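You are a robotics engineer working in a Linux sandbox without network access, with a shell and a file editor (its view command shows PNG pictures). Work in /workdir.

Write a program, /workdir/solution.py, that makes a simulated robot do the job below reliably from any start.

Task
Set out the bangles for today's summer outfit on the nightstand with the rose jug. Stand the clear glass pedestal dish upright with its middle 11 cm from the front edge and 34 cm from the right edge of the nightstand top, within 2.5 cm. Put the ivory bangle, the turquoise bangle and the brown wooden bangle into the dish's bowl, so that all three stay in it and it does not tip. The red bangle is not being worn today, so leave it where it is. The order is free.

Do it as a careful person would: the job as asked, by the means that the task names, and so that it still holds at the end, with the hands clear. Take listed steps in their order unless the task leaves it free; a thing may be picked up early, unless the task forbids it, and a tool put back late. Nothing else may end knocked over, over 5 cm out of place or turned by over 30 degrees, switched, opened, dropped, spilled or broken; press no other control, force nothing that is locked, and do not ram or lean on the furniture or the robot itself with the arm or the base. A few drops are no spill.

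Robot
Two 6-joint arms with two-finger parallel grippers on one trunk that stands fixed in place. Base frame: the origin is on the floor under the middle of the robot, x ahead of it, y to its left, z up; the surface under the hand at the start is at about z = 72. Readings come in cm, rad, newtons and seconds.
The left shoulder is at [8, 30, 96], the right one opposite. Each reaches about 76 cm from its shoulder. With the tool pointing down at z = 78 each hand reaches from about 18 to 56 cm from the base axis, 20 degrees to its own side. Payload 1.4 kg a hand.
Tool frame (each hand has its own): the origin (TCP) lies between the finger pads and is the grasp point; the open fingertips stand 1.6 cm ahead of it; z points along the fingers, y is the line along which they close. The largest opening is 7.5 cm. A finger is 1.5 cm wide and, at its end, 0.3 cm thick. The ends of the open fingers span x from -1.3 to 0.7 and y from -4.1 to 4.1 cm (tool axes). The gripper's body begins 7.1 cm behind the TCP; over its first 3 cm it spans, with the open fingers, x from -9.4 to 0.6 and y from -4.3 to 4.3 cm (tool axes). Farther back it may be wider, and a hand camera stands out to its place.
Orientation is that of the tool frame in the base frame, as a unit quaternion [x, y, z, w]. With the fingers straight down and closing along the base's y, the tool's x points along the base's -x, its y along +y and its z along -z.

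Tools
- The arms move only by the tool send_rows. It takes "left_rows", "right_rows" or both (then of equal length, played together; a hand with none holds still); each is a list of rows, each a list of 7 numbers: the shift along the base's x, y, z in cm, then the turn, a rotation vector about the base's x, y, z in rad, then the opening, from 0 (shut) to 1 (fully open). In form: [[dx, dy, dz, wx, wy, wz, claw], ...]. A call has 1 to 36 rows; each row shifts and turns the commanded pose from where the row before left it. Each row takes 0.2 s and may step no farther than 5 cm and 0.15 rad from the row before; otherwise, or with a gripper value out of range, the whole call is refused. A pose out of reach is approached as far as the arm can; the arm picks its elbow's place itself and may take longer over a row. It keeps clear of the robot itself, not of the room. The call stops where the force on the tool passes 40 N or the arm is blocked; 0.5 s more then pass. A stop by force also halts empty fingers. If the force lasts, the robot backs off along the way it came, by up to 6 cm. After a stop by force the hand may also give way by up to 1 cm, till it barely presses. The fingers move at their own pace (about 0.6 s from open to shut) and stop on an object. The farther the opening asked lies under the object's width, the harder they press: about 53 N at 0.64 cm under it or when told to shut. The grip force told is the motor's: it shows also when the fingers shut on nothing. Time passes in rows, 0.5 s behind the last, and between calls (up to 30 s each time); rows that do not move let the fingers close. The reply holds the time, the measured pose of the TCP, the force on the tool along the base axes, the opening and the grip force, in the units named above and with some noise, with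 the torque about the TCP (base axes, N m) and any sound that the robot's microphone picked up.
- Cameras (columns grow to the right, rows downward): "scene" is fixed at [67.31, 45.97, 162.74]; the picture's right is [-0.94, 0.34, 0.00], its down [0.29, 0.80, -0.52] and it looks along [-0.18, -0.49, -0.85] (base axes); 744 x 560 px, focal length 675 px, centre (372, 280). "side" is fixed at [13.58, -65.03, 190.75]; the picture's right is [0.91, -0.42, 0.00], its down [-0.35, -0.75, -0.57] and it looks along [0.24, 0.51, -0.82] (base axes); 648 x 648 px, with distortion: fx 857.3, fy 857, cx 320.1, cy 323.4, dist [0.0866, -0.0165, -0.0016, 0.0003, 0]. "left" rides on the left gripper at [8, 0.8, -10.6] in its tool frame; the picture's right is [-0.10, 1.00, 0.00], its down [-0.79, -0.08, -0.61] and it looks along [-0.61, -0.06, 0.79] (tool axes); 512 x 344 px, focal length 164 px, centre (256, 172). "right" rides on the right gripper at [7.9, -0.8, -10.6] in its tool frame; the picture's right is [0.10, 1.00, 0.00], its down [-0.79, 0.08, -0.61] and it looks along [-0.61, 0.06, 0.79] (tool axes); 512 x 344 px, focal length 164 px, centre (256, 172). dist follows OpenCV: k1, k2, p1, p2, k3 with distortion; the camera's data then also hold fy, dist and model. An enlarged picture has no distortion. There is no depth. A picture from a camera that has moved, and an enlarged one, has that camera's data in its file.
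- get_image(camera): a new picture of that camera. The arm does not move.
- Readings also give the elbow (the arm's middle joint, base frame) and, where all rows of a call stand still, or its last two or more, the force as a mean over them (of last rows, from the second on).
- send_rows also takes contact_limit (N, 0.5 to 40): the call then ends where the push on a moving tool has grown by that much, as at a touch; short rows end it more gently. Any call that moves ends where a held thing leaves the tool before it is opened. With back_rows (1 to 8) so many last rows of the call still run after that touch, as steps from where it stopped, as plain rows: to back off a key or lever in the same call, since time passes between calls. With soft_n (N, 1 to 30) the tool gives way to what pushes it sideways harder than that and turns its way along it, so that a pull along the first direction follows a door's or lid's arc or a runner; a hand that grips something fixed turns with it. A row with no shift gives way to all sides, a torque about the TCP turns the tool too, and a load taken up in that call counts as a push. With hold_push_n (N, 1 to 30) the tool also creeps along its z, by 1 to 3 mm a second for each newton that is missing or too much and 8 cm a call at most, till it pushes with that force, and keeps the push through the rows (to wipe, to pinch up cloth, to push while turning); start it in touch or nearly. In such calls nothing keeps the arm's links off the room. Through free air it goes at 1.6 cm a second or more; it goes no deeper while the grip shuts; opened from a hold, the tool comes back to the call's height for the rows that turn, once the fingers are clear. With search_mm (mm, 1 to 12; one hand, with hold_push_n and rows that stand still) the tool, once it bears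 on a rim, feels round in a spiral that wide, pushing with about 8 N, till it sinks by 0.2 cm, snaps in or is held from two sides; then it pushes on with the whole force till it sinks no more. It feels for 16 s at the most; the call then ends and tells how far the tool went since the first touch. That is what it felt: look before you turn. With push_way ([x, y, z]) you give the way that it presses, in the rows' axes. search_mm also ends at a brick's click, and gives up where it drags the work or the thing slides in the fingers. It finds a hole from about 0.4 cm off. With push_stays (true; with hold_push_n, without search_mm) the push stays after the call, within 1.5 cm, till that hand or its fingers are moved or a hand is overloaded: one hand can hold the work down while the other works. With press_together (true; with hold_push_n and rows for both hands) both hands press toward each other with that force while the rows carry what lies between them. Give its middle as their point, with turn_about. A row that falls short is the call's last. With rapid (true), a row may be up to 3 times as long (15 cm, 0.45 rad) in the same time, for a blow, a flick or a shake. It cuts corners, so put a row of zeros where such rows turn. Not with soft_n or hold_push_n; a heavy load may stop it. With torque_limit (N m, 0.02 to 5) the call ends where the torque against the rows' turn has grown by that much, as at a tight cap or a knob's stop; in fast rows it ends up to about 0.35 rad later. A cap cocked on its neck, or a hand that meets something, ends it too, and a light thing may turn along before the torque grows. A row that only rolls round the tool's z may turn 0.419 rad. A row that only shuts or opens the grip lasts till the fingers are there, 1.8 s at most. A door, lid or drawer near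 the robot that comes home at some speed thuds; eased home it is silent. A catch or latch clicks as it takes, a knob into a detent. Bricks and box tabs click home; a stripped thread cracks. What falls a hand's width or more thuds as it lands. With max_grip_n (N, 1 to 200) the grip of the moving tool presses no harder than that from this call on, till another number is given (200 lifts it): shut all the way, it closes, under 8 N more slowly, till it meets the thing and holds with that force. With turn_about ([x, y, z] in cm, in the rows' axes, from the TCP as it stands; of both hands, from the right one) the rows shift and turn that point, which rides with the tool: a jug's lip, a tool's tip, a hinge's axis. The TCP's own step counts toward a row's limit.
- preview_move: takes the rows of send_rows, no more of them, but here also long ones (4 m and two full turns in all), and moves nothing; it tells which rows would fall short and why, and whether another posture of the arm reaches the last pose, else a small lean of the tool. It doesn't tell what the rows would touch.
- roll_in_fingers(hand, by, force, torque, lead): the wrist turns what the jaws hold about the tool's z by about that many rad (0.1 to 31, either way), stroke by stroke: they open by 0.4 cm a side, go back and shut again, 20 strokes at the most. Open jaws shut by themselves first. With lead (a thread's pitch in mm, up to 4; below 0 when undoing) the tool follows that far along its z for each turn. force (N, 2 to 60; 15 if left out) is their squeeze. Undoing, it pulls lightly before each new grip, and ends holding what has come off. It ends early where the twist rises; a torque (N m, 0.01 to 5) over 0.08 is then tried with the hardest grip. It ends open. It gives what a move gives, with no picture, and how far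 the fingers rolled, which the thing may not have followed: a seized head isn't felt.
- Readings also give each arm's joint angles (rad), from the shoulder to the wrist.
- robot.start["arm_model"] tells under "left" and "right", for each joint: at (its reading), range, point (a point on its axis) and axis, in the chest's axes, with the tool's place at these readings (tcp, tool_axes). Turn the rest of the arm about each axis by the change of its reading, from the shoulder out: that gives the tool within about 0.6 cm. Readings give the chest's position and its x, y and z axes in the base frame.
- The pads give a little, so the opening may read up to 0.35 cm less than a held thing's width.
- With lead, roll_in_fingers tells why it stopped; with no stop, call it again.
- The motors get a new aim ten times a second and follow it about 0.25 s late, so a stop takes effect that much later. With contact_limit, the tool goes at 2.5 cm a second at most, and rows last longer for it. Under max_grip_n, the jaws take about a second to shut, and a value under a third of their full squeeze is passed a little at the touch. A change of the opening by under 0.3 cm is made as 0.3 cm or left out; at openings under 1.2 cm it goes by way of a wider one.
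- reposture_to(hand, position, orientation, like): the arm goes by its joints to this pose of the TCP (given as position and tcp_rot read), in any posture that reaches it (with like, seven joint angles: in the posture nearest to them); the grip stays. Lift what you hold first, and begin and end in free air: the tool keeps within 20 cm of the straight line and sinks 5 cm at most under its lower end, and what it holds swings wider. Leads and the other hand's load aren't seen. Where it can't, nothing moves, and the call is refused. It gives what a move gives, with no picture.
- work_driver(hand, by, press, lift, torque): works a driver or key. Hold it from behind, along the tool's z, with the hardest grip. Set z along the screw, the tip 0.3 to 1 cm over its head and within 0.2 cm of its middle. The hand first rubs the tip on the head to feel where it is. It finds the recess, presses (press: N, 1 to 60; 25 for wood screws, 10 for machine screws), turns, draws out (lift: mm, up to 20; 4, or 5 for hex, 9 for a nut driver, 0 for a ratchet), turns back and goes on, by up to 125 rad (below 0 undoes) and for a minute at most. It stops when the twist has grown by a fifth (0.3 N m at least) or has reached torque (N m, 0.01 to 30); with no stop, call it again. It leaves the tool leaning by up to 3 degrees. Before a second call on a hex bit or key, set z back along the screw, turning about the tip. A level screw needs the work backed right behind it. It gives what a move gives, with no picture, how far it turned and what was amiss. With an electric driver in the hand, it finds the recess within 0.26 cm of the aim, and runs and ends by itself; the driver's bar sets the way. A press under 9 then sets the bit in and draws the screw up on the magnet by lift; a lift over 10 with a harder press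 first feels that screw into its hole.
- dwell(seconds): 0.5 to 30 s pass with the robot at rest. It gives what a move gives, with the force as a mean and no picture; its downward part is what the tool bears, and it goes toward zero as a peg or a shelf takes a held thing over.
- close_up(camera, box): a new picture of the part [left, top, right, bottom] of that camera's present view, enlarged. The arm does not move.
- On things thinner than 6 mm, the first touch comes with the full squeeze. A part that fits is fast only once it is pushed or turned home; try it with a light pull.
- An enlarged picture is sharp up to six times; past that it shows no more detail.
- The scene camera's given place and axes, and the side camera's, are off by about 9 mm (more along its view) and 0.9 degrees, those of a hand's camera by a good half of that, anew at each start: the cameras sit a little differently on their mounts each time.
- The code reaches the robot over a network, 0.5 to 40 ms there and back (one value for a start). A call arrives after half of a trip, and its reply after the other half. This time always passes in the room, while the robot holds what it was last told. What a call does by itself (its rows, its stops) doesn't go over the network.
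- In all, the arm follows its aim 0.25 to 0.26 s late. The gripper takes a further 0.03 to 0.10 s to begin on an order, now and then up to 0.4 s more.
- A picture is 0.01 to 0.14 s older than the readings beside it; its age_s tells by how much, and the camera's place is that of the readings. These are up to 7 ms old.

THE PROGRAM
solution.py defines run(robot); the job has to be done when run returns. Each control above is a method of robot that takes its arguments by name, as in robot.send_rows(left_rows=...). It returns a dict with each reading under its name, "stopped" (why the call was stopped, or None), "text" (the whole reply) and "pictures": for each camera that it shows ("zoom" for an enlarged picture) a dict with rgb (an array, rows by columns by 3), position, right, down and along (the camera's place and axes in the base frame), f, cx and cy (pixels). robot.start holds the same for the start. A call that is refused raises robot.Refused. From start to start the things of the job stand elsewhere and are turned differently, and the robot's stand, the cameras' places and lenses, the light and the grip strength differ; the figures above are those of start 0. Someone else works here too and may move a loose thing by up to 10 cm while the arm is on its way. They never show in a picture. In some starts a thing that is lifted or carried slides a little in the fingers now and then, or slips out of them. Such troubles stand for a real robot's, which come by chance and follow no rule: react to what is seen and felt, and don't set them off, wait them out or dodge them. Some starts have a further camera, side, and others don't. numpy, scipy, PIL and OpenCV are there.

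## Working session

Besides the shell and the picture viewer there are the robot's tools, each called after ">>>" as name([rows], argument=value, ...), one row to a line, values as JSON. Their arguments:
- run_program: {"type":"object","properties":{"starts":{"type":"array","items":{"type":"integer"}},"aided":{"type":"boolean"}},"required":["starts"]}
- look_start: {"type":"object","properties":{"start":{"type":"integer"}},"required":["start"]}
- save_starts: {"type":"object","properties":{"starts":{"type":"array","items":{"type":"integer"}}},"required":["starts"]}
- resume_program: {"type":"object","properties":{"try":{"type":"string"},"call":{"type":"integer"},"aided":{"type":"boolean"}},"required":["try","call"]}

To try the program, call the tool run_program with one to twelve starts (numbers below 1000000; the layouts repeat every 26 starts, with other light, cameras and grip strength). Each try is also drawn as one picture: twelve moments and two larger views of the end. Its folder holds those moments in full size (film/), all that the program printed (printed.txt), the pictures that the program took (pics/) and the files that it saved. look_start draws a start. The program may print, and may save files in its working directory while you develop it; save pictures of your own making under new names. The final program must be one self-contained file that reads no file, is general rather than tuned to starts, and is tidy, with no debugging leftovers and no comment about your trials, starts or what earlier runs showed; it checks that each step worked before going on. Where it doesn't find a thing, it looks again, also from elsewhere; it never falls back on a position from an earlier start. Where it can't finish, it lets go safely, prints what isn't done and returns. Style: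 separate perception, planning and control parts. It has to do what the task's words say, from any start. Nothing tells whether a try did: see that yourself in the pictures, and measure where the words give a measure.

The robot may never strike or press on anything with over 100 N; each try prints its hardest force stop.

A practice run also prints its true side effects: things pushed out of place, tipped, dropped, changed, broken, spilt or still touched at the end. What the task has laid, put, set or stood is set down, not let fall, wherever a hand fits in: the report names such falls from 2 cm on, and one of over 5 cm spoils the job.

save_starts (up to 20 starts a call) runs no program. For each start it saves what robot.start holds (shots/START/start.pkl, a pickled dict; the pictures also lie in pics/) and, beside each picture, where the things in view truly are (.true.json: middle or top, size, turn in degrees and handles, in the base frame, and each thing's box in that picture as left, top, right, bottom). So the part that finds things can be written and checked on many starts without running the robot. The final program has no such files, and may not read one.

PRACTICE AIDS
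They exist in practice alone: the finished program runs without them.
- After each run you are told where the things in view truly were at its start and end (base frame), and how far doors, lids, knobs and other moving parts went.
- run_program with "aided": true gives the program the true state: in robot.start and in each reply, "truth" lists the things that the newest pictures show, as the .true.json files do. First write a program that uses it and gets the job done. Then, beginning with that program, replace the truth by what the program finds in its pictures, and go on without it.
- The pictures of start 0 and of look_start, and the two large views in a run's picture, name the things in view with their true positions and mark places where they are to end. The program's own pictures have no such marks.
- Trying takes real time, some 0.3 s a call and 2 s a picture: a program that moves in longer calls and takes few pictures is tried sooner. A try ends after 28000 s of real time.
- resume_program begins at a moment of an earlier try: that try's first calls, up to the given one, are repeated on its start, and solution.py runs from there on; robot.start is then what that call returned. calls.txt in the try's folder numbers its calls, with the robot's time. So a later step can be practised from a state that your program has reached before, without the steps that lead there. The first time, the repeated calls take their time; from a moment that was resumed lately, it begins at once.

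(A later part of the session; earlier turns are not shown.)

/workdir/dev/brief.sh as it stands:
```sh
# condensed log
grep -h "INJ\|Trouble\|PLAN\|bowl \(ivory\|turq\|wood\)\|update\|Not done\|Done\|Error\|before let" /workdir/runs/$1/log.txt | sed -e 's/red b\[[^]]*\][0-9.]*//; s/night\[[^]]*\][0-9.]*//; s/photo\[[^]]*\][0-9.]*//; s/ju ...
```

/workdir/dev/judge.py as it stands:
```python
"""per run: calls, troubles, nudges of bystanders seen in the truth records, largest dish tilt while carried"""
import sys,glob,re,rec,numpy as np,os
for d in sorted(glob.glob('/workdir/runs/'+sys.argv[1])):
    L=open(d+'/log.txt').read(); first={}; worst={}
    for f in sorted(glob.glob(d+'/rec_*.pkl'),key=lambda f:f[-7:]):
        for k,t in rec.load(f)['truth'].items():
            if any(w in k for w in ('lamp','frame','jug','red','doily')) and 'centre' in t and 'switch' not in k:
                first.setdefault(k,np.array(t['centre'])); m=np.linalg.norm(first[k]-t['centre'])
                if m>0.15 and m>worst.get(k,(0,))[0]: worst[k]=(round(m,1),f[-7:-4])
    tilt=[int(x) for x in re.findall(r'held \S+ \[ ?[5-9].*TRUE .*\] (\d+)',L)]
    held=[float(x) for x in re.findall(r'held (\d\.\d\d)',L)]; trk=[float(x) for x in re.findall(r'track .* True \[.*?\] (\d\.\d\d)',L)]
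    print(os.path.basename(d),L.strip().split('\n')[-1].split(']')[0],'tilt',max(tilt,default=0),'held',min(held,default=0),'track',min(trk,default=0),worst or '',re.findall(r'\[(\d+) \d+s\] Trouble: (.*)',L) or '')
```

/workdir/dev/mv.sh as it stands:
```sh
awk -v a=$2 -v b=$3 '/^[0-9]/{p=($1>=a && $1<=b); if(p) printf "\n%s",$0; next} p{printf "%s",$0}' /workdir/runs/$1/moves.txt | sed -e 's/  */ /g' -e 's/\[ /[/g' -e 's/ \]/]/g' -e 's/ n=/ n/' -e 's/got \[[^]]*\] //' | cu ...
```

```bash
cd /workdir/dev; cat lib.py | sed -n 960,1400p
```

```text
        return pose

    def adopt(self, camera):
        """Corrects the tool's pose by a fitted pose of the hand's camera."""
        tool = camera @ self.mount.inverse()
        self.error = Pose(tool.p - self.read.p, tool.R @ self.read.R.T)
        self.doubt = 0.025

    def take_up(self, step, pose):
        """The extra step that overcomes the friction of the joints that reverse on the way to pose."""
        angles = self.kinematics.inverse(self.as_read(pose))
        if angles is None:
            return np.zeros(6)
        jacobian = self.kinematics.forward(angles)[1]
        change, before = np.linalg.lstsq(jacobian, step, rcond=None)[0], self.trail
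        self.trail = np.where(np.abs(change) > 0.0015, FRICTION * np.sign(change), before)
        return jacobian @ (self.trail - before)

    def send(self, poses, speed, **options):
        """Sends rows through these poses at speed cm a row; gives the step by which the tool falls short."""
        rows = []
        for last, pose in zip([self.tool, *poses], poses):
            step = last.step_to(pose)
            count = int(max(norm(step[:3]) / speed, norm(step[3:]) / min(0.06 * speed, 0.14))) + 1
            extra = self.take_up(step, pose)
            rows += [extra] * int(extra.any()) + [step / count] * count
        rows = [[*map(float, row), self.opening / FULL_GAP] for row in rows]
        for first in range(0, len(rows), 36):
            reply = self.robot.send_rows(**{self.side + "_rows": rows[first:first + 36]}, **options)
            self.take_readings(reply)
            if reply["stopped"]:
                raise Trouble(reply["stopped"])
        return self.tool.step_to(poses[-1])

    def ease(self, strain):
        """Takes back a step that the tool has not followed, so that it stops pressing."""
        pose = self.tool
        pose.nudge(-strain * min(1, self.force / STIFFNESS / max(norm(strain[:3]), 0.01)))
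        self.send([pose], 1.0)

    def move(self, *poses, speed=1.0, within=1.0):
        """Goes through the poses, and makes up for the soft joints till it is within so much of the last."""
        strain = np.zeros(6)
        for _ in range(6):
            short = self.send(poses, speed)
            strain += short
            if norm(short[:3]) < within:
                return
            if norm(strain[:3]) > MOST_SAG:
                self.ease(strain)
                raise Trouble(f"something holds the {self.side} hand back")
            poses = poses[-1:]

    def lower(self, pose, near):
        """Steps down till the tool no longer follows; gives how far above pose it then is.

        Within near of pose a short halt counts as the touch; higher up it may be the joints' friction.
        """
        step, stuck = 0.25, 0
        while (height := self.tool.p[2] - pose.p[2]) > -1.2 and stuck <= (0.4 if height < near else 1.2):
            aside = 0.5 * (pose.p - self.tool.p) * [1, 1, 0] * (height > 0.5)
            short = -self.send([self.tool.shifted(aside - step * UP)], 1.0)[2]
            stuck = 0 if short < 0.4 * step else stuck + short
        return height

    def grip(self, opening, **options):
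        self.opening = opening
        for _ in range(2):
            self.send([self.tool], 1.0, **options)


# ============================================================================ control: the job

GRIP_FORCE = 30
PINCHED = {DISH: (0.15, 1.1), LIFTED_BANGLE: (0.55, 1.6)}  # the openings at which a thing is held
WIDE, NARROW = 3.6, 1.8  # openings round a wall or a band; the narrow one is for a bowl that is not empty
MOST_SLIDE, MOST_GAP_LOSS = 0.6, 0.1  # past these, the dish is set down and gripped afresh
MOST_TRIES = 8


class Job:
    """Looks, does the next thing that is not done, and looks again."""

    def __init__(self, robot):
        self.robot = robot
        self.scene = Scene()
        self.left, self.right = self.hands = Hand(robot, "left"), Hand(robot, "right")
        self.fixed_cameras = {name: camera_pose(picture) for name, picture in robot.start["pictures"].items()
                              if name in ("scene", "side")}
        for camera in self.fixed_cameras.values():
            camera.expect([0.6] * 3 + [0.01] * 3)
        self.tries = Counter()

    # ---------------------------------------------------------------------------------- looking

    def view(self, name, camera):
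        return View(self.robot.get_image(camera=name)["pictures"][name], camera)

    def all_views(self):
        cameras = {**self.fixed_cameras, **{hand.side: hand.camera() for hand in self.hands}}
        return {name: self.view(name, camera) for name, camera in cameras.items()}

    def zoom(self, name, view, camera, point, radius):
        """An enlarged view of the ball round a point, which is given in the frame of the whole view."""
        pixels = view.project(point + radius * circle(12) @ view.camera.R.T)
        low = np.clip(pixels.min(0), 0, view.size - 40)
        high = np.clip(pixels.max(0), low + 40, view.size)
        box = [int(x) for x in (*low, *high)]
        return View(self.robot.close_up(camera=name, box=box)["pictures"]["zoom"], camera)

    def calibrate(self, hand):
        """Finds the camera's place on the hand from pictures of the fingers, if need be on another background."""
        mounts = []
        for azimuth in (0, 0.5, -0.3):
            hand.move(Pose(hand.lookout.p, turn(azimuth * hand.left * UP) @ hand.lookout.R), speed=3)
            pictures, gaps = [], []
            for opening in (3.2, FULL_GAP):
                hand.grip(opening)
                pictures.append(self.robot.close_up(camera=hand.side, box=[156, 100, 356, 234])["pictures"]["zoom"])
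                gaps.append(hand.gap)
            mounts.append(find_mount(pictures, gaps, hand.mount))
            if mounts[-1][1] > CONFIRMED:
                break
        hand.mount = max(mounts, key=lambda entry: entry[1])[0]
        hand.move(hand.lookout, speed=3)

    def first_survey(self):
        """Brings the hands to their lookouts; surveys also by the start's views and one of the top's corner."""
        pictures = self.robot.start["pictures"]
        views = [View(pictures[name], camera) for name, camera in self.fixed_cameras.items()]
        for hand in self.hands:
            views.append(View(pictures[hand.side], hand.camera()))
            hand.move(Pose([31, 30 * hand.left, 93], tool_axes(0, 0.1)), hand.lookout, speed=3)
            self.calibrate(hand)
        self.survey([*views, self.view_from(self.right, Pose([42, -24, 97], tool_axes(1.2, 0.1)))])

    def view_from(self, hand, pose):
        hand.move(pose, speed=3)
        view = self.view(hand.side, hand.camera())
        hand.move(hand.lookout, speed=3)
        return view

    def survey(self, views=()):
        """Brings the scene up to date, and looks from other places for what is missing."""
        wholes = self.all_views()
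        views = [*views, *wholes.values()]
        self.scene.update(views)
        for hand in self.hands:
            hand.adopt(wholes[hand.side].camera)
        self.search_bowl(wholes)
        for y, azimuth, least in ((12, 0, CONFIRMED), (34, -0.6, LIKELY)):
            if self.scene.missing():
                views += [self.view_from(hand, Pose([34, y * hand.left, 104], tool_axes(azimuth * hand.left, 0.4)))
                          for hand in self.hands]
                self.scene.update(views, least)

    def search_bowl(self, wholes):
        lost = [name for name in self.scene.missing() if name in WORN]
        if lost and "dish" in self.scene.things:
            bowl = self.scene.things["dish"].p + RIM_HEIGHT * UP
            views = [self.zoom(name, view, view.camera, bowl, 8) for name, view in wholes.items()]
            for name in lost:
                self.scene.find_in_bowl(name, views)

    def glance(self):
        """Looks round in the midst of a step; gives the names of the things that have been moved."""
        return self.scene.find_moved(self.all_views().values())

    def locate(self, hand):
        """Corrects the hand's pose by the things that its camera shows; gives that view."""
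        whole = self.view(hand.side, hand.camera())
        align(whole, self.scene.things.values())
        hand.adopt(whole.camera)
        return whole

    def look_at(self, hand, name):
        """Measures the hand against a thing; gives the close view."""
        whole, thing = self.locate(hand), self.scene.things[name]
        middle, radius = (thing.p + 7 * UP, 9.5) if name == "dish" else (thing.p, 7)
        close = self.zoom(hand.side, whole, whole.camera, middle, radius)
        if not self.scene.track(name, whole, close):
            raise Trouble(f"the {name} is not where it was")
        hand.adopt(whole.camera)
        return close

    def look_at_load(self, hand):
        """Measures how a held thing sits in the fingers."""
        if not PINCHED[hand.held.shape][0] < hand.gap < PINCHED[hand.held.shape][1]:
            raise Trouble("the fingers do not hold it")
        whole = View(self.robot.start["pictures"][hand.side], hand.mount)
        middle, radius = (hand.held.to_world(7 * UP), 9.5) if hand.held.shape is DISH else (hand.held.p, 7)
        close = self.zoom(hand.side, whole, hand.mount, middle, radius)
        held = find_held(hand.held, close)
        if held.support(close) < LIKELY:
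            raise Trouble("what the fingers hold is not seen")
        hand.held = held

    # ----------------------------------------------------------------------------------- moving

    def opening_for(self, shape):
        return NARROW if shape is DISH and self.scene.in_bowl else WIDE

    def travel(self, hand, pose, speed, rise=8):
        room, body = Room(self.scene), balls(hand.held)
        poses, _, clearance = room.way(body, hand.tool, pose, rise)
        if clearance < min(room.clearance(body, hand.tool.p, hand.tool.R), 0) + LEAST_CLEARANCE:
            raise Trouble(f"the {hand.side} hand has no clear way")
        hand.move(*reversed(poses[::-2]), speed=speed, within=0.6)

    def approach(self, grasp, name, distances):
        """Brings the open fingers toward a thing with a look after each step; gives the corrected grasp pose."""
        self.tries[grasp.key] += 1
        hand, planned = grasp.hand, self.scene.things[name].p
        other = self.left if hand is self.right else self.right
        other.move(other.lookout.shifted([-3, 12 * other.left, 0]), speed=3)
        hand.grip(self.opening_for(self.scene.things[name].shape))
        self.travel(hand, grasp.take.shifted(distances[0] * grasp.out), 3)
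        hand.out = grasp.out
        for distance in (*distances[1:], *distances[-1:] * 4):
            self.look_at(hand, name)
            pose = grasp.take.shifted(self.scene.things[name].p - planned)
            if norm(pose.p - grasp.take.p) > 2:
                raise Trouble(f"the {name} has moved")
            if norm(pose.p + distance * grasp.out - hand.tool.p) < 0.3:
                break
            hand.send([pose.shifted(distance * grasp.out)], 1.0)
        if norm(pose.p + distances[-1] * grasp.out - hand.tool.p) > 0.8:
            raise Trouble(f"the {hand.side} hand does not get to the {name}")
        return pose

    def pinch(self, hand, name, shape, lift):
        hand.grip(0, max_grip_n=GRIP_FORCE)
        if not PINCHED[shape][0] < hand.gap < PINCHED[shape][1]:
            raise Trouble(f"the fingers missed the {name}")
        held = hand.tool.inverse() @ self.scene.things.pop(name)
        hand.held = Thing(shape, held.p, held.R)
        hand.move(hand.tool.shifted(lift * UP), speed=0.6, within=0.3)
        self.look_at_load(hand)
        if moved := self.glance():
            raise Trouble(f"the {moved[0]} has moved")

    def set_down(self, hand, place):
        """Lowers the held thing onto the top with its origin at place, and lets go."""
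        pose = placing(hand.tool, hand.held, place)
        hand.move(pose.shifted(1.0 * UP), speed=0.6, within=0.3)
        hand.lower(pose, 0.6)
        self.let_go(hand, self.opening_for(hand.held.shape))

    def let_go(self, hand, opening):
        hand.out = -hand.tool.R[:, 2] if hand.held.shape is DISH else UP
        hand.held = None
        hand.grip(opening)

    def back_off(self, hand):
        if hand.out is not None:
            out, hand.out = hand.out, None
            hand.move(hand.tool.shifted(6 * out), speed=0.8)

    def withdraw(self, hand):
        """Puts down whatever the hand holds, and takes the hand back to its lookout."""
        if hand.held is not None and hand.gap < PINCHED[hand.held.shape][0]:
            self.let_go(hand, self.opening_for(DISH) if hand.held.shape is DISH else NARROW)
        elif hand.held is not None and hand.held.shape is DISH:
            self.set_down(hand, np.r_[(hand.tool @ hand.held).p[:2], TOP_Z])
        elif hand.held is not None:
            self.glance()
            place = free_place(self.scene, hand.tool.p)
            self.travel(hand, placing(hand.tool, hand.held, place + 8 * UP), 2)
            self.set_down(hand, place)
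        elif hand.opening == 0:
            hand.grip(self.opening_for(DISH))
        self.back_off(hand)
        if norm(hand.tool.p - hand.lookout.p) > 3:
            self.travel(hand, hand.lookout, 3)
        hand.grip(FULL_GAP)

    def come_clear(self, hand):
        """Withdraws a hand; where it cannot, the hand lowers its load as far as that goes and lets go."""
        if any(self.attempt(self.withdraw, hand) for _ in range(2)):
            return
        if hand.held is not None:
            self.attempt(hand.lower, hand.tool.shifted((TOP_Z - (hand.tool @ hand.held).p[2]) * UP), 0.6)
            self.attempt(self.let_go, hand, NARROW)
        self.attempt(self.withdraw, hand)

    # ------------------------------------------------------------------------------------ steps

    def stand_dish(self, name):
        grasp = plan_dish(self.scene, self.hands, self.tries)
        hand, goal = grasp.hand, self.scene.goal
        self.approach(grasp, name, (10, 6, 4.5, 3, 1.5, 0))
        self.pinch(hand, name, DISH, DISH_LIFT)
        start = placing(hand.tool, hand.held, np.r_[(hand.tool @ hand.held).p[:2], TOP_Z + DISH_LIFT])
        end = placing(grasp.leave, hand.held, goal + DISH_LIFT * UP)
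        poses = Room(self.scene).way(balls(hand.held), start, end, 0)[0]
        grip, gap = hand.held.to_own(GRIP)[2], hand.gap
        for pose, foot in [(pose, (pose @ hand.held).p) for pose in poses]:
            if hand.held.to_own(GRIP)[2] > grip + MOST_SLIDE or hand.gap < gap - MOST_GAP_LOSS:
                raise Trouble("the dish slides in the fingers")
            hand.move(placing(pose, hand.held, foot), speed=0.7, within=0.4)
            self.locate(hand)
            self.look_at_load(hand)
        self.set_down(hand, goal)
        self.scene.things[name] = Thing(DISH, goal)

    def take_bangle(self, grasp, name):
        if grasp.hand.lower(self.approach(grasp, name, (8, 4, 1.6)), 0.45) > 0.7:
            raise Trouble(f"the fingers came down on the {name}")
        self.pinch(grasp.hand, name, LIFTED_BANGLE, 2.5)

    def shift_bangle(self, name):
        """Sets a bangle down beside the dish's place, where it is out of the way and in easy reach."""
        place = free_place(self.scene, (self.scene.things[name].p + self.scene.goal) / 2, name)
        grasp = plan_bangle(self.scene, self.hands, self.tries, name, place)
        if grasp is None:
            raise Trouble(f"no hand can take the {name}")
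        self.take_bangle(grasp, name)
        self.travel(grasp.hand, placing(grasp.leave, grasp.hand.held, place + 3 * UP), 2)
        self.set_down(grasp.hand, place)

    def lay_bangle(self, name):
        scene = self.scene
        height = max(RIM_HEIGHT - 0.35, scene.pile_height() + BANGLE.tube + 0.35)
        grasp = plan_bangle(scene, self.hands, self.tries, name, scene.things["dish"].p + height * UP, "dish")
        if grasp is None:
            self.shift_bangle(name)
            return
        self.take_bangle(grasp, name)
        hand = grasp.hand

        def over_bowl(above):
            pose = placing(grasp.leave, hand.held, scene.things["dish"].p + above * UP)
            aside = unit((pose.to_world(hand.held.p) - pose.p) @ pose.R * [0, 1, 0]) @ pose.R.T
            return pose.shifted(0.3 * aside * (above < RIM_HEIGHT))

        hover = max(RIM_HEIGHT, height) + 3
        self.travel(hand, Room(scene).stopover(balls(hand.held), hand.tool, over_bowl(hover), 11), 2, 0)
        for above in (hover, max(RIM_HEIGHT + 1, height + 0.8)):
            self.look_at(hand, "dish")
            self.look_at_load(hand)
            hand.move(over_bowl(above), within=0.3)
        self.look_at(hand, "dish")
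        self.look_at_load(hand)
        hand.move(over_bowl(height), speed=0.5, within=0.25)
        self.let_go(hand, hand.gap + 0.8)
        self.back_off(hand)
        if not scene.find_in_bowl(name, [self.look_at(hand, "dish")]):
            raise Trouble(f"the {name} is not seen in the bowl")

    def open_steps(self):
        """The steps that can be done now, each with the thing that it moves."""
        scene = self.scene
        if any(name in STANDING for name in scene.missing()):
            return []
        lying = sorted((name for name in WORN if name in scene.things), key=self.tries.__getitem__)
        if scene.dish_error() < (2.1 if scene.in_bowl or self.tries["dish"] > 2 else 1.2):
            todo = [(self.lay_bangle, name) for name in lying]
        else:
            todo = [(self.shift_bangle, name) for name in lying if norm(scene.things[name].p - scene.goal) < 9.5]
            todo = todo or [(self.stand_dish, "dish")]
        return [(action, name) for action, name in todo if self.tries[name] < MOST_TRIES]

    def not_done(self):
        scene = self.scene
        things = [f"the {name} was not found" for name in scene.missing()]
        things += [f"the {name} is not in the bowl" for name in WORN if name in scene.things]
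        if "dish" in scene.things and "nightstand" in scene.things and scene.dish_error() > 2.5:
            things.append(f"the dish stands {scene.dish_error():.1f} cm from its place")
        return things

    def attempt(self, action, *arguments):
        try:
            action(*arguments)
            return True
        except (Trouble, self.robot.Refused) as trouble:
            print("Trouble:", trouble)
            return False

    def work(self):
        self.attempt(self.first_survey)
        while todo := self.open_steps():
            action, name = todo[0]
            self.tries[name] += 1
            self.attempt(action, name)
            for hand in sorted(self.hands, key=lambda hand: hand.opening):
                self.come_clear(hand)
            self.attempt(self.survey)


def run(robot):
    job = Job(robot)
    job.work()
    print("Not done: " + "; ".join(job.not_done()) if job.not_done() else "Done.")
```

```bash
cd /workdir/dev; python judge.py '033_*'; sh brief.sh 033_start140; echo; grep -n glance /workdir/runs/033_*/log.txt | cut -c1-200 | head -60
```

```text
033_start140 [182 177s tilt 5 held 0.49 track 0.57  [('57', 'the turquoise bangle has moved'), ('63', 'something holds the right hand back'), ('138', 'stopped in row 5 (right hand): the held thing left the tool; the commanded pose is now the measured one')]
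033_start141 [412 368s tilt 3 held 0.51 track 0.51  [('208', 'the dish has moved'), ('327', 'the dish has moved')]
033_start218 [317 291s tilt 3 held 0.46 track 0.45  [('34', 'the dish is not where it was')]
033_start224 [300 266s tilt 2 held 0.47 track 0.54  
[0 0s] INJ {'misplace': [[1, 'turquoise', -3, 7], [2, 'dish', -5, -8]]}
[25 22s] update 9 views; woode[45.1 31. ]0.84 turqu[39.8 12.8]0.90 ivory[ 40.8 -11.7]0.93 dish[68. -1.7]0.58 bowl [] missing [] dish_err 21.21
[25 22s] PLAN dish dish right 0.8 0.85 1.0 5.8
[57 62s] INJECT misplace turquoise
[57 62s] Trouble: the turquoise has moved
[63 71s] Trouble: something holds the right hand back
[75 82s] before let go [69.72 -1.05 73.56] tilt 3.3 TRUE [69.1, -0.3, 78.4] 0
[90 98s] update 4 views; woode[45.2 31. ]0.83 turqu[39.8 12.8]0.89 ivory[ 40.8 -11.7]0.92 dish[69.2 -0.6]0.60 bowl [] missing [] dish_err 22.26
[90 98s] PLAN dish dish right 0.6 0.6 1.0 2.9
[138 139s] Trouble: stopped in row 5 (right hand): the held thing left the tool; the commanded pose is now the measured one
[138 139s] before let go [65.82 -5.14 75.64] tilt 3.2 TRUE [63.0, -9.0, 78.5] 1
[151 153s] update 4 views; woode[45.1 31.1]0.84 turqu[39.8 12.8]0.89 ivory[ 40.8 -11.7]0.92 dish[63.1 -9.3]0.51 bowl [] missing [] dish_err 19.24
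[151 153s] PLAN dish dish right 1.0 0.6 -1.0 1.0
[182 177s] INJECT misplace dish
 _,k,dx,dy=INJ['misplace'].pop(0); log('INJECT misplace',k); t=s.things[k]; s.things[k]=Thing(t.shape,t.p+[dx,dy,0])
KeyError: 'dish'

/workdir/runs/033_start140/log.txt:27:[57 62s] glance ['turquoise bangle'] woode[45.1 31. ]0.61 turqu[39.8 12.8]0.89 ivory[ 40.8 -11.7]0.90 cpu 1.0 TRUE [67.6, -1.2, 79.6] 3
/workdir/runs/033_start140/log.txt:57:[124 129s] glance [] woode[45.2 31. ]0.65 turqu[39.8 12.8]0.89 ivory[ 40.8 -11.7]0.90 cpu 0.8 TRUE [68.7, 0.6, 79.4] 5
/workdir/runs/033_start140/log.txt:116:    if moved := self.glance():
/workdir/runs/033_start140/log.txt:118:  File "/workdir/dev/lib.py", line 1126, in glance
/workdir/runs/033_start141/log.txt:26:[58 61s] glance [] turqu[41.6  7.6]0.89 woode[39.7 19.7]0.26 ivory[ 38.9 -18. ]0.89 cpu 1.1 TRUE [67.7, -6.2, 79.7] 3
/workdir/runs/033_start141/log.txt:71:[147 126s] glance [] turqu[41.6  7.6]0.71 woode[39.8 19.7]0.79 dish[47.1 -3.2]0.56 cpu 0.7 TRUE [47.3, -2.8, 78.4] 0
/workdir/runs/033_start141/log.txt:103:[208 180s] glance ['dish'] woode[39.8 19.7]0.70 dish[47.1 -3.2]0.60 cpu 1.0 TRUE [47.3, -2.8, 78.4] 0
/workdir/runs/033_start141/log.txt:105:[212 180s] glance [] woode[39.8 19.7]0.69 dish[47.1 -3.2]0.61 cpu 0.7 TRUE [47.3, -2.8, 78.4] 0
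/workdir/runs/033_start141/log.txt:123:[263 230s] glance [] dish[47.1 -3.1]0.60 turqu[46.5 10.4]0.64 cpu 0.7 TRUE [47.3, -2.8, 78.4] 0
/workdir/runs/033_start141/log.txt:155:[327 289s] glance ['dish'] dish[47.1 -3.2]0.59 cpu 1.1 TRUE [47.3, -2.8, 78.4] 0
/workdir/runs/033_start141/log.txt:157:[331 289s] glance [] dish[47.1 -3.2]0.58 cpu 0.7 TRUE [47.3, -2.8, 78.4] 0
/workdir/runs/033_start141/log.txt:175:[383 342s] glance [] dish[47.1 -3.1]0.59 cpu 0.7 TRUE [47.3, -2.8, 78.4] 0
/workdir/runs/033_start218/log.txt:41:[78 86s] glance [] woode[45.4 31.2]0.85 turqu[39.9 13. ]0.74 ivory[ 40.7 -11.6]0.93 cpu 0.7 TRUE [66.5, 1.4, 79.9] 3
/workdir/runs/033_start218/log.txt:86:[169 159s] glance [] woode[45.4 31.2]0.69 turqu[39.9 13. ]0.65 dish[47.8  1.7]0.58 cpu 0.8 TRUE [47.7, 1.8, 78.4] 0
/workdir/runs/033_start218/log.txt:117:[228 211s] glance [] woode[45.4 31.2]0.38 dish[47.8  1.7]0.64 cpu 0.7 TRUE [47.7, 1.9, 78.4] 0
/workdir/runs/033_start218/log.txt:148:[286 262s] glance [] dish[47.8  1.7]0.64 cpu 0.8 TRUE [47.7, 1.9, 78.4] 0
/workdir/runs/033_start224/log.txt:27:[60 63s] glance [] woode[37.6 23.7]0.86 ivory[ 36.  -12.7]0.92 turqu[36.8 11.9]0.89 cpu 0.7 TRUE [62.6, -1.4, 79.9] 2
/workdir/runs/033_start224/log.txt:72:[153 134s] glance [] woode[37.6 23.7]0.86 turqu[36.8 11.9]0.57 dish[42.5  1.6]0.62 cpu 0.8 TRUE [42.2, 1.9, 78.4] 0
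/workdir/runs/033_start224/log.txt:103:[210 188s] glance [] woode[37.6 23.7]0.52 dish[42.6  1.6]0.74 cpu 0.8 TRUE [42.2, 1.9, 78.4] 0
/workdir/runs/033_start224/log.txt:134:[270 239s] glance [] dish[42.6  1.6]0.66 cpu 0.7 TRUE [42.2, 1.9, 78.4] 0
```

```bash
cd /workdir/dev; sh mv.sh 033_start140 48 80; echo; sed -n 20,40p /workdir/runs/033_start140/log.txt | cut -c1-220; echo; sh mv.sh 033_start140 116 142;  sed -n 52,75p /workdir/runs/033_start140/log.txt | cut -c1-220
```

```text
48 n1 cmd [0. 0. 0.] [0. 0. 0.] at [65.68 -5.8 83.91] F [-3.4 -1.7 1.1] gap 0.44 ([67.7, -1.0, 78.6], 3) short [0. 0. 0.] [0. 0. 0.]
49 n4 cmd [0.2 0.08 2.65] [0.4 -1.1 0.] at [65.32 -6.02 84.11] F [7.1 3.4 -4.2] gap 0.44 ([67.1, -1.3, 78.5], 1) short [0.36 0.22 1.2] [0.5 -1.5 0.1]
50 n4 cmd [0.56 0.3 1.43] [0.8 -2.2 0.1] at [65.27 -5.97 84.26] F [2.7 1.1 -3.6] gap 0.44 ([67.0, -1.4, 78.6], 2) short [0.41 0.17 1.05] [0.8 -1.5 -0.1]
51 n3 cmd [0.42 0.2 1.07] [1.2 -1.4 -0.4] at [65.44 -5.92 84.81] F [1.4 0.8 -3.2] gap 0.44 ([67.3, -1.3, 79.2], 2) short [0.24 0.12 0.5] [0.5 -0.8 -0.2]
52 n1 cmd [0.24 0.12 0.5] [0.5 -0.8 -0.2] at [65.7 -5.89 85.1] F [1.3 0.6 -4.5] gap 0.44 ([67.6, -1.2, 79.6], 3) short [-0.02 0.09 0.21] [0.2 -0.1 -0.1]
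58 n2 cmd [-0.02 -0. -1.71] [-1.5 3.6 0.] at [66.28 -5.72 85.92] F [-6.3 -3.1 -1.1] gap 0.24 ([68.6, -0.6, 78.7], 5) short [-0.18 -0.01 -1.05] [-0.6 1.1 0.5]
59 n3 cmd [-0.19 -0.03 -1.07] [-0.9 1. 0.7] at [66.42 -5.6 85.86] F [-11.3 -3.7 -0.1] gap 0.26 ([68.7, -0.5, 78.7], 5) short [-0.32 -0.13 -0.99] [-0.4 0.9 0.2]
60 n3 cmd [-0.44 -0.17 -1.32] [-0.4 0.9 0.2] at [66.53 -5.7 85.7] F [-3.2 -1.2 1.5] gap 0.26 ([68.8, -0.5, 78.6], 4) short [-0.43 -0.03 -0.83] [-0.5 1.6 -0.]
61 n3 cmd [-0.46 0.43 -0.48] [-0.1 1.6 0.1] at [66.49 -5.58 85.66] F [-6. -3. 1.9] gap 0.26 ([68.8, -0.5, 78.6], 4) short [-0.39 -0.15 -0.79] [-0.5 1.4 0.]
62 n2 cmd [-0.39 -0.15 -0.79] [-0.5 1.4 0.] at [66.54 -5.61 85.57] F [-6.6 -4.8 1.9] gap 0.26 ([68.8, -0.6, 78.6], 3) short [-0.44 -0.12 -0.7] [-0.2 1.1 0.4]
63 n4 cmd [1.43 0.24 4.11] [1.7 -5.4 -1.1] at [66.66 -5.76 85.71] F [-5.1 -2.4 -2.6] gap 0.24 ([68.8, -0.6, 78.6], 3) short [0.92 0.4 2.44] [1. -3.2 -0.2]
64 n3 cmd [-0.16 0.07 -2.34] [-0.8 3.3 0.4] at [66.85 -5.57 85.55] F [-11.2 -5. 1.7] gap 0.24 ([68.9, -0.4, 78.5], 2) short [0.12 -0.1 -0.68] [-0.2 0.4 -0.3]
65 n3 cmd [0.18 -0.24 -0.68] [-0.5 0.3 -0.7] at [67.08 -5.64 85.48] F [-7.4 -4. 0.4] gap 0.24 ([69.0, -0.3, 78.5], 1) short [-0.11 -0.03 -0.61] [-0.2 0.4 -0.1]
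66 n3 cmd [-0.22 -0.07 -0.95] [-0.2 0.4 -0.1] at [67.3 -5.6 85.33] F [-0.1 -0.1 3.7] gap 0.24 ([69.2, -0.3, 78.4], 0) short [-0.33 -0.07 -0.46] [-0.5 1.2 0.4]
67 n2 cmd [-0.29 0.09 -0.14] [-0.5 1.2 1.] at [67.29 -5.57 85.3] F [-8.6 -4. 2.7] gap 0.24 ([69.2, -0.3, 78.4], 0) short [-0.32 -0.1 -0.43] [-0.1 0.7 0.2]
68 n2 cmd [-0.43 -0.14 0.28] [0. 0.3 0.2] at [67.29 -5.56 85.31] F [0.4 -1. 2.1] gap 0.24 ([69.2, -0.3, 78.4], 0) short [-0.32 -0.11 -0.44] [-0.4 1.2 0.3]
69 n2 cmd [-0.21 -0.06 -1.15] [-0.5 1.5 0.3] at [67.28 -5.56 85.28] F [-3.8 -1.9 2.5] gap 0.24 ([69.2, -0.3, 78.4], 0) short [-0.31 -0.11 -0.41] [-0.1 0.7 0.]
70 n2 cmd [-0.06 -0.02 0.69] [0.4 -1. 0.] at [67.29 -5.57 85.32] F [6. 1.8 3.3] gap 0.24 ([69.2, -0.3, 78.4], 0) short [-0.16 -0.04 -0.29] [-0.1 0.6 0.1]
71 n1 cmd [-0.16 -0.05 -0.25] [0. 0. 0.] at [67.21 -5.57 85.31] F [8.5 2.5 2.8] gap 0.24 ([69.2, -0.3, 78.4], 0) short [-0.08 -0.05 -0.24] [-0.2 0.5 -0.]
72 n1 cmd [-0.12 -0.05 -0.25] [0. 0. 0.] at [67.26 -5.57 85.26] F [4.5 1.5 3.2] gap 0.24 ([69.2, -0.3, 78.4], 0) short [-0.17 -0.05 -0.2] [-0.1 0.3 -0.]
73 n1 cmd [-0.14 -0.05 -0.25] [0. 0. 0.] at [67.21 -5.59 85.24] F [5. 1.7 3.] gap 0.24 ([69.2, -0.3, 78.4], 0) short [-0.09 -0.03 -0.23] [-0.2 0.2 -0.1]
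74 n1 cmd [-0.12 -0.04 -0.25] [0. 0. 0.] at [67.21 -5.59 85.21] F [4.7 1.8 1.9] gap 0.24 ([69.2, -0.3, 78.4], 0) short [-0.12 -0.04 -0.22] [-0.1 0.5 0.]
75 n1 cmd [-0.12 -0.04 -0.25] [0. 0. 0.] at [67.19 -5.59 85.21] F [7.7 3. 3.2] gap 0.24 ([69.1, -0.3, 78.4], 0) short [-0.1 -0.04 -0.25] [-0.1 0.3 -0.]
76 n1 cmd [0. 0. 0.] [0. 0. 0.] at [66.03 -5.83 83.72] F [-1.9 -1.8 1.7] gap 3.64 ([69.2, -0.2, 78.4], 0) short [1.16 0.24 1.49] [0.8 -3.2 -0.6]
77 n1 cmd [0. 0. 0.] [0. 0. 0.] at [66.03 -5.82 83.72] F [-2.3 -0.9 2.1] gap 3.64 ([69.2, -0.2, 78.4], 0) short [0. -0.01 0.] [0. 0. 0.]
78 n9 cmd [-4.97 -0.59 3.24] [0. -0.1 -0.7] at [60.12 -6.41 84.38] F [9.6 3.9 -2.3] gap 3.64 ([69.2, -0.3, 78.4], 0) short [0.87 0.12 2.56] [0.9 -3.3 -0.]
79 n5 cmd [1.36 -0.1 3.09] [0.8 -4.1 -0.2] at [61.13 -6.36 86.97] F [1.6 0.5 -1.9] gap 3.64 ([69.2, -0.3, 78.4], 0) short [-0.14 0.07 -0.03] [0. 0. 0.]
80 n20 cmd [-26.19 -16.71 12.46] [-30.9 19.4 38.7] at [35.35 -22.97 100.42] F [1.2 1.6 -4.1] gap 3.64 ([69.2, -0.3, 78.4], 0) short [-0.05 -0.12 -0.7] [1.2 -0.4 1.]


[40 52s] track dish True [68.02 -1.75 71.91] 0.66 cam [-0.06  0.27 -0.09] [-0.2 -0.2 -0.6] TRUE [68.0, -1.5, 78.4] 0
[42 53s]   locate tool [64.07 -5.86 84.72] err [-0.28  0.12  0.26] [-0.9 -2.  -1.2] gap 3.58
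[43 53s] track dish True [68.02 -1.75 71.91] 0.70 cam [0.06 0.   0.15] [-0.   0.5  0. ] TRUE [68.0, -1.5, 78.4] 0
[45 54s]   locate tool [65.04 -5.88 83.85] err [-0.32  0.11  0.3 ] [-0.9 -2.2 -1. ] gap 3.58
[46 54s] track dish True [68.02 -1.75 71.91] 0.71 cam [-0.05 -0.01 -0.03] [ 0.1 -0.2 -0. ] TRUE [68.0, -1.5, 78.4] 0
[53 62s] held 0.59 [ 9.04 -2.25  9.12] d [ 0.16  0.5  -0.2 ] lean 2.2 TRUE [67.6, -1.2, 79.6] 3
[57 62s] INJECT misplace turquoise bangle
[57 62s] glance ['turquoise bangle'] woode[45.1 31. ]0.61 turqu[39.8 12.8]0.89 ivory[ 40.8 -11.7]0.90 cpu 1.0 TRUE [67.6, -1.2, 79.6] 3
[57 62s] Trouble: the turquoise bangle has moved
[63 71s] Trouble: something holds the right hand back
[75 82s] lower 1.34 tool [66.89 -5.5  85.49] err [-0.3   0.09  0.28] [-0.7 -2.  -1.2] gap 0.24 off [0.22 0.08 1.34] TRUE [69.1, -0.3, 78.4] 0
[75 82s] before let go [69.72 -1.05 73.56] tilt 3.3 TRUE [69.1, -0.3, 78.4] 0
[77 83s] let go tool [65.73 -5.73 84.  ] err [-0.3   0.09  0.28] [-0.7 -2.  -1.2] gap 3.64 TRUE [69.2, -0.2, 78.4] 0 TRUE [69.2, -0.2, 78.4] 0
[79 87s]   way [60.8 -6.3 87.2] [ 53.4 -10.4  90.9] [ 46.3 -14.   94.6] [ 39.3 -18.9  97. ] cost 37 clear 4.6
[83 95s]   way [ 32.1  35.  100.2] [ 34.5  27.2 100. ] cost 13 clear 14.2
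[90 98s] update 4 views; woode[45.2 31. ]0.83 turqu[39.8 12.8]0.89 red b[ 42.1 -23.3]0.90 ivory[ 40.8 -11.7]0.92 night[ 36.1 -32.8]0.75 photo[57.2  8.5]0.73 jug[ 64.7 -20.8]0.45 lamp[62.8 25.7]0.52 dish[69.2 -0.6]0.60 bo
[90 98s]   way [65.9 -4.3 85.5] [60.8 -9.8 85.5] [ 53.7 -12.3  85.5] [47.7 -7.4 85.5] cost 89 clear 1.3
[90 98s]   way [67.4 -5.1 85.3] [62.3 -9.7 85.3] [ 52.8 -12.1  85.3] [48.1 -7.3 85.3] cost 129 clear 0.8
[90 98s]   way [66.5 -4.7 85.3] [ 61.4 -10.1  85.3] [ 54.3 -12.6  85.3] [48.4 -7.7 85.3] cost 89 clear 1.4
[90 98s]   way [68.3 -5.4 85.3] [60.9 -9.9 85.3] [ 53.8 -12.3  85.3] [49.1 -5.2 85.3] cost 231 clear 0.2
[90 98s]   way [65.7 -4.1 85.3] [61.8 -9.6 85.3] [ 54.6 -12.   85.3] [48.7 -9.6 85.3] cost 69 clear 2.3


116 n3 cmd [0.05 0.05 0.28] [0.7 -0.4 -0.5] at [65.87 -4.62 84.67] F [-1. 0. -4.] gap 0.48 ([68.5, -0.3, 78.9], 1) short [0.33 0.13 0.82] [0.5 -0.9 -0.1]
117 n3 cmd [0.62 0.24 1.36] [0.8 -1.6 -0.1] at [66.77 -4.34 86.6] F [4.3 2.1 -3.] gap 0.42 ([69.2, 0.9, 80.3], 5) short [-0.57 -0.15 -1.11] [-0.7 1.6 -0.2]
118 n4 cmd [-1.38 -0.19 -3.12] [-2. 4. -0.2] at [65.78 -4.57 85.16] F [-7.7 -2.6 -1.3] gap 0.42 ([68.1, 0.3, 78.7], 5) short [0.42 0.08 0.33] [0.6 -0.9 0.1]
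119 n2 cmd [1.04 0.04 1.07] [1.5 -2.1 0.1] at [66.41 -4.58 85.75] F [-8.9 -3.9 -2.] gap 0.42 ([68.7, 0.6, 79.4], 5) short [-0.21 0.09 -0.26] [-0.1 0.1 0.4]
125 n3 cmd [-1.28 0.31 1.23] [-4. -3.4 0.8] at [65.17 -4.47 85.57] F [13.4 5.9 -2.8] gap 0.42 ([67.8, 0.1, 78.9], 1) short [0.19 0.04 0.73] [0.3 -0.6 -0.5]
126 n3 cmd [0.27 0.09 1.09] [0.6 -0.6 -0.8] at [65.33 -4.39 86.12] F [4.7 1.2 -3.9] gap 0.42 ([68.0, 0.1, 79.5], 1) short [0.03 -0.04 0.18] [0.3 -0.2 0.2]
129 n4 cmd [-1.08 -1.16 0.04] [0.3 -0.8 1.4] at [64.15 -5.18 86.51] F [7.4 3.8 -2.2] gap 0.42 ([66.7, -0.3, 80.0], 0) short [0.1 -0.08 0.01] [0. 0. -0.2]
132 n4 cmd [0.31 -2.78 -0.07] [0.3 0.3 0.5] at [64.48 -8.01 86.37] F [-5.2 -1.2 -3.7] gap 0.42 ([67.0, -3.1, 79.9], 1) short [-0.02 0.05 0.07] [-0.4 0.2 0.2]
135 n2 cmd [-0.13 -1.2 -0.08] [-0.7 -0.2 0.9] at [64.5 -9.17 86.64] F [7.4 2.5 -2.9] gap 0.42 ([67.1, -4.3, 80.2], 0) short [-0.15 -0.04 -0.35] [-0.4 0.1 0.2]
138 n5 cmd [-3.05 -0.85 -0.23] [-0.5 0.1 1.9] at [62.43 -9.72 88.39] F [-0.8 -0.2 -0.7] gap 0.0 ([63.0, -9.0, 78.5], 1)
139 n1 cmd [0. 0. 0.] [0. 0. 0.] at [62.42 -9.69 88.39] F [0.2 -1. -0.8] gap 3.6 ([63.0, -9.0, 78.5], 1) short [0.01 -0.03 0.] [0. 0. -0.1]
140 n1 cmd [0. 0. 0.] [0. 0. 0.] at [62.42 -9.69 88.39] F [0.4 -0.5 0.1] gap 3.6 ([63.0, -9.0, 78.5], 1) short [0. 0. 0.] [0. 0. 0.]
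141 n9 cmd [-4.91 -0.56 3.54] [-0.3 0.7 -0.3] at [57.86 -10.36 91.62] F [6.1 1.7 -0.5] gap 3.6 ([63.0, -9.0, 78.5], 1) short [-0.07 -0.03 0.52] [0.1 -0.6 0.]
142 n17 cmd [-22.92 -12.39 8.37] [-32.8 13.8 40.1] at [34.95 -22.5 100.3] F [4.8 0.8 1.9] gap 3.6 ([63.0, -9.0, 78.5], 1) short [-0.06 -0.14 -0.34] [1.3 0. 1.4]

[107 116s]   locate tool [64.74 -4.49 85.15] err [-0.22  0.14  0.18] [-1.6 -2.5 -0.8] gap 3.62
[108 116s] track dish True [69.21 -0.55 71.95] 0.57 cam [ 0.03 -0.01 -0.07] [-0.1 -0.1  0. ] TRUE [69.2, -0.3, 78.4] 0
[110 117s]   locate tool [66.   -4.34 84.25] err [-0.19  0.14  0.17] [-1.4 -2.3 -0.4] gap 3.62
[111 117s] track dish True [69.21 -0.55 71.95] 0.57 cam [-0.02 -0.05 -0.01] [-0.1 -0.   0.3] TRUE [69.2, -0.3, 78.4] 0
[120 129s] held 0.49 [ 8.45 -2.07 11.13] d [ 1.82  0.32 -0.13] lean 4.5 TRUE [68.7, 0.6, 79.4] 5
[124 129s] glance [] woode[45.2 31. ]0.65 turqu[39.8 12.8]0.89 ivory[ 40.8 -11.7]0.90 cpu 0.8 TRUE [68.7, 0.6, 79.4] 5
[124 129s] pinched tool [66.22 -4.43 85.93] err [-0.19  0.15  0.18] [-1.5 -2.5 -0.2] gap 0.42 TRUE [68.7, 0.6, 79.4] 5
[124 129s]   way [65.6 -3.6 86.5] [64.  -9.2 86.5] [ 55.6 -12.8  86.5] [ 49.5 -10.4  86.5] cost 147 clear 0.1
[127 132s]   locate tool [65.05 -4.62 86.06] err [-0.28 -0.23 -0.06] [-1.4 -1.9 -0.2] gap 0.42
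[128 132s] held 0.55 [ 8.44 -2.09 11.1 ] d [-0.01 -0.02 -0.02] lean 0.1 TRUE [68.0, 0.1, 79.5] 1
[130 134s]   locate tool [63.71 -5.19 86.53] err [-0.44 -0.01  0.02] [-1.4 -1.9  0.1] gap 0.42
[131 134s] held 0.61 [ 8.43 -2.11 11.11] d [-0.   -0.02  0.  ] lean 0.3 TRUE [66.7, -0.3, 80.0] 0
[133 136s]   locate tool [64.12 -7.96 86.53] err [-0.36  0.05  0.16] [-1.2 -1.8 -0.2] gap 0.42
[134 136s] held 0.79 [ 8.43 -2.12 11.1 ] d [-0.   -0.01 -0.01] lean 0.2 TRUE [67.0, -3.2, 79.9] 1
[136 137s]   locate tool [64.61 -9.53 86.68] err [ 0.11 -0.36  0.04] [-1.  -1.9 -0.8] gap 0.42
[137 137s] held 0.79 [ 8.44 -2.12 11.09] d [ 0.   -0.01 -0.  ] lean 0.1 TRUE [67.1, -4.3, 80.2] 0
[138 139s] STOP stopped in row 5 (right hand): the held thing left the tool; the commanded pose is now the measured one
[138 139s] Trouble: stopped in row 5 (right hand): the held thing left the tool; the commanded pose is now the measured one
[138 139s] before let go [65.82 -5.14 75.64] tilt 3.2 TRUE [63.0, -9.0, 78.5] 1
[140 141s] let go tool [ 62.53 -10.05  88.43] err [ 0.11 -0.36  0.04] [-1.  -1.9 -0.8] gap 3.6 TRUE [63.0, -9.0, 78.5] 1 TRUE [63.0, -9.0, 78.5] 1
[141 144s]   way [ 58.  -10.7  91.7] [ 50.3 -15.7  94. ] [ 44.3 -19.2  98.7] [ 35. -23. 100.] cost 30 clear 5.8
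[144 150s]   way [ 32.2  35.  100.1] [ 34.5  27.2 100. ] cost 13 clear 14.2
[151 153s] update 4 views; woode[45.1 31.1]0.84 turqu[39.8 12.8]0.89 red b[ 42.1 -23.3]0.90 ivory[ 40.8 -11.7]0.92 night[ 36.1 -32.8]0.76 photo[57.2  8.5]0.75 jug[ 64.7 -20.8]0.45 lamp[62.8 25.7]0.52 dish[63.1 -9.3]0.51 
[151 153s]   way [58.7 -7.  85.5] [54.7 -5.4 85.5] [47.6 -4.2 85.5] [42.1  2.1 85.6] cost 59 clear 0.4
```

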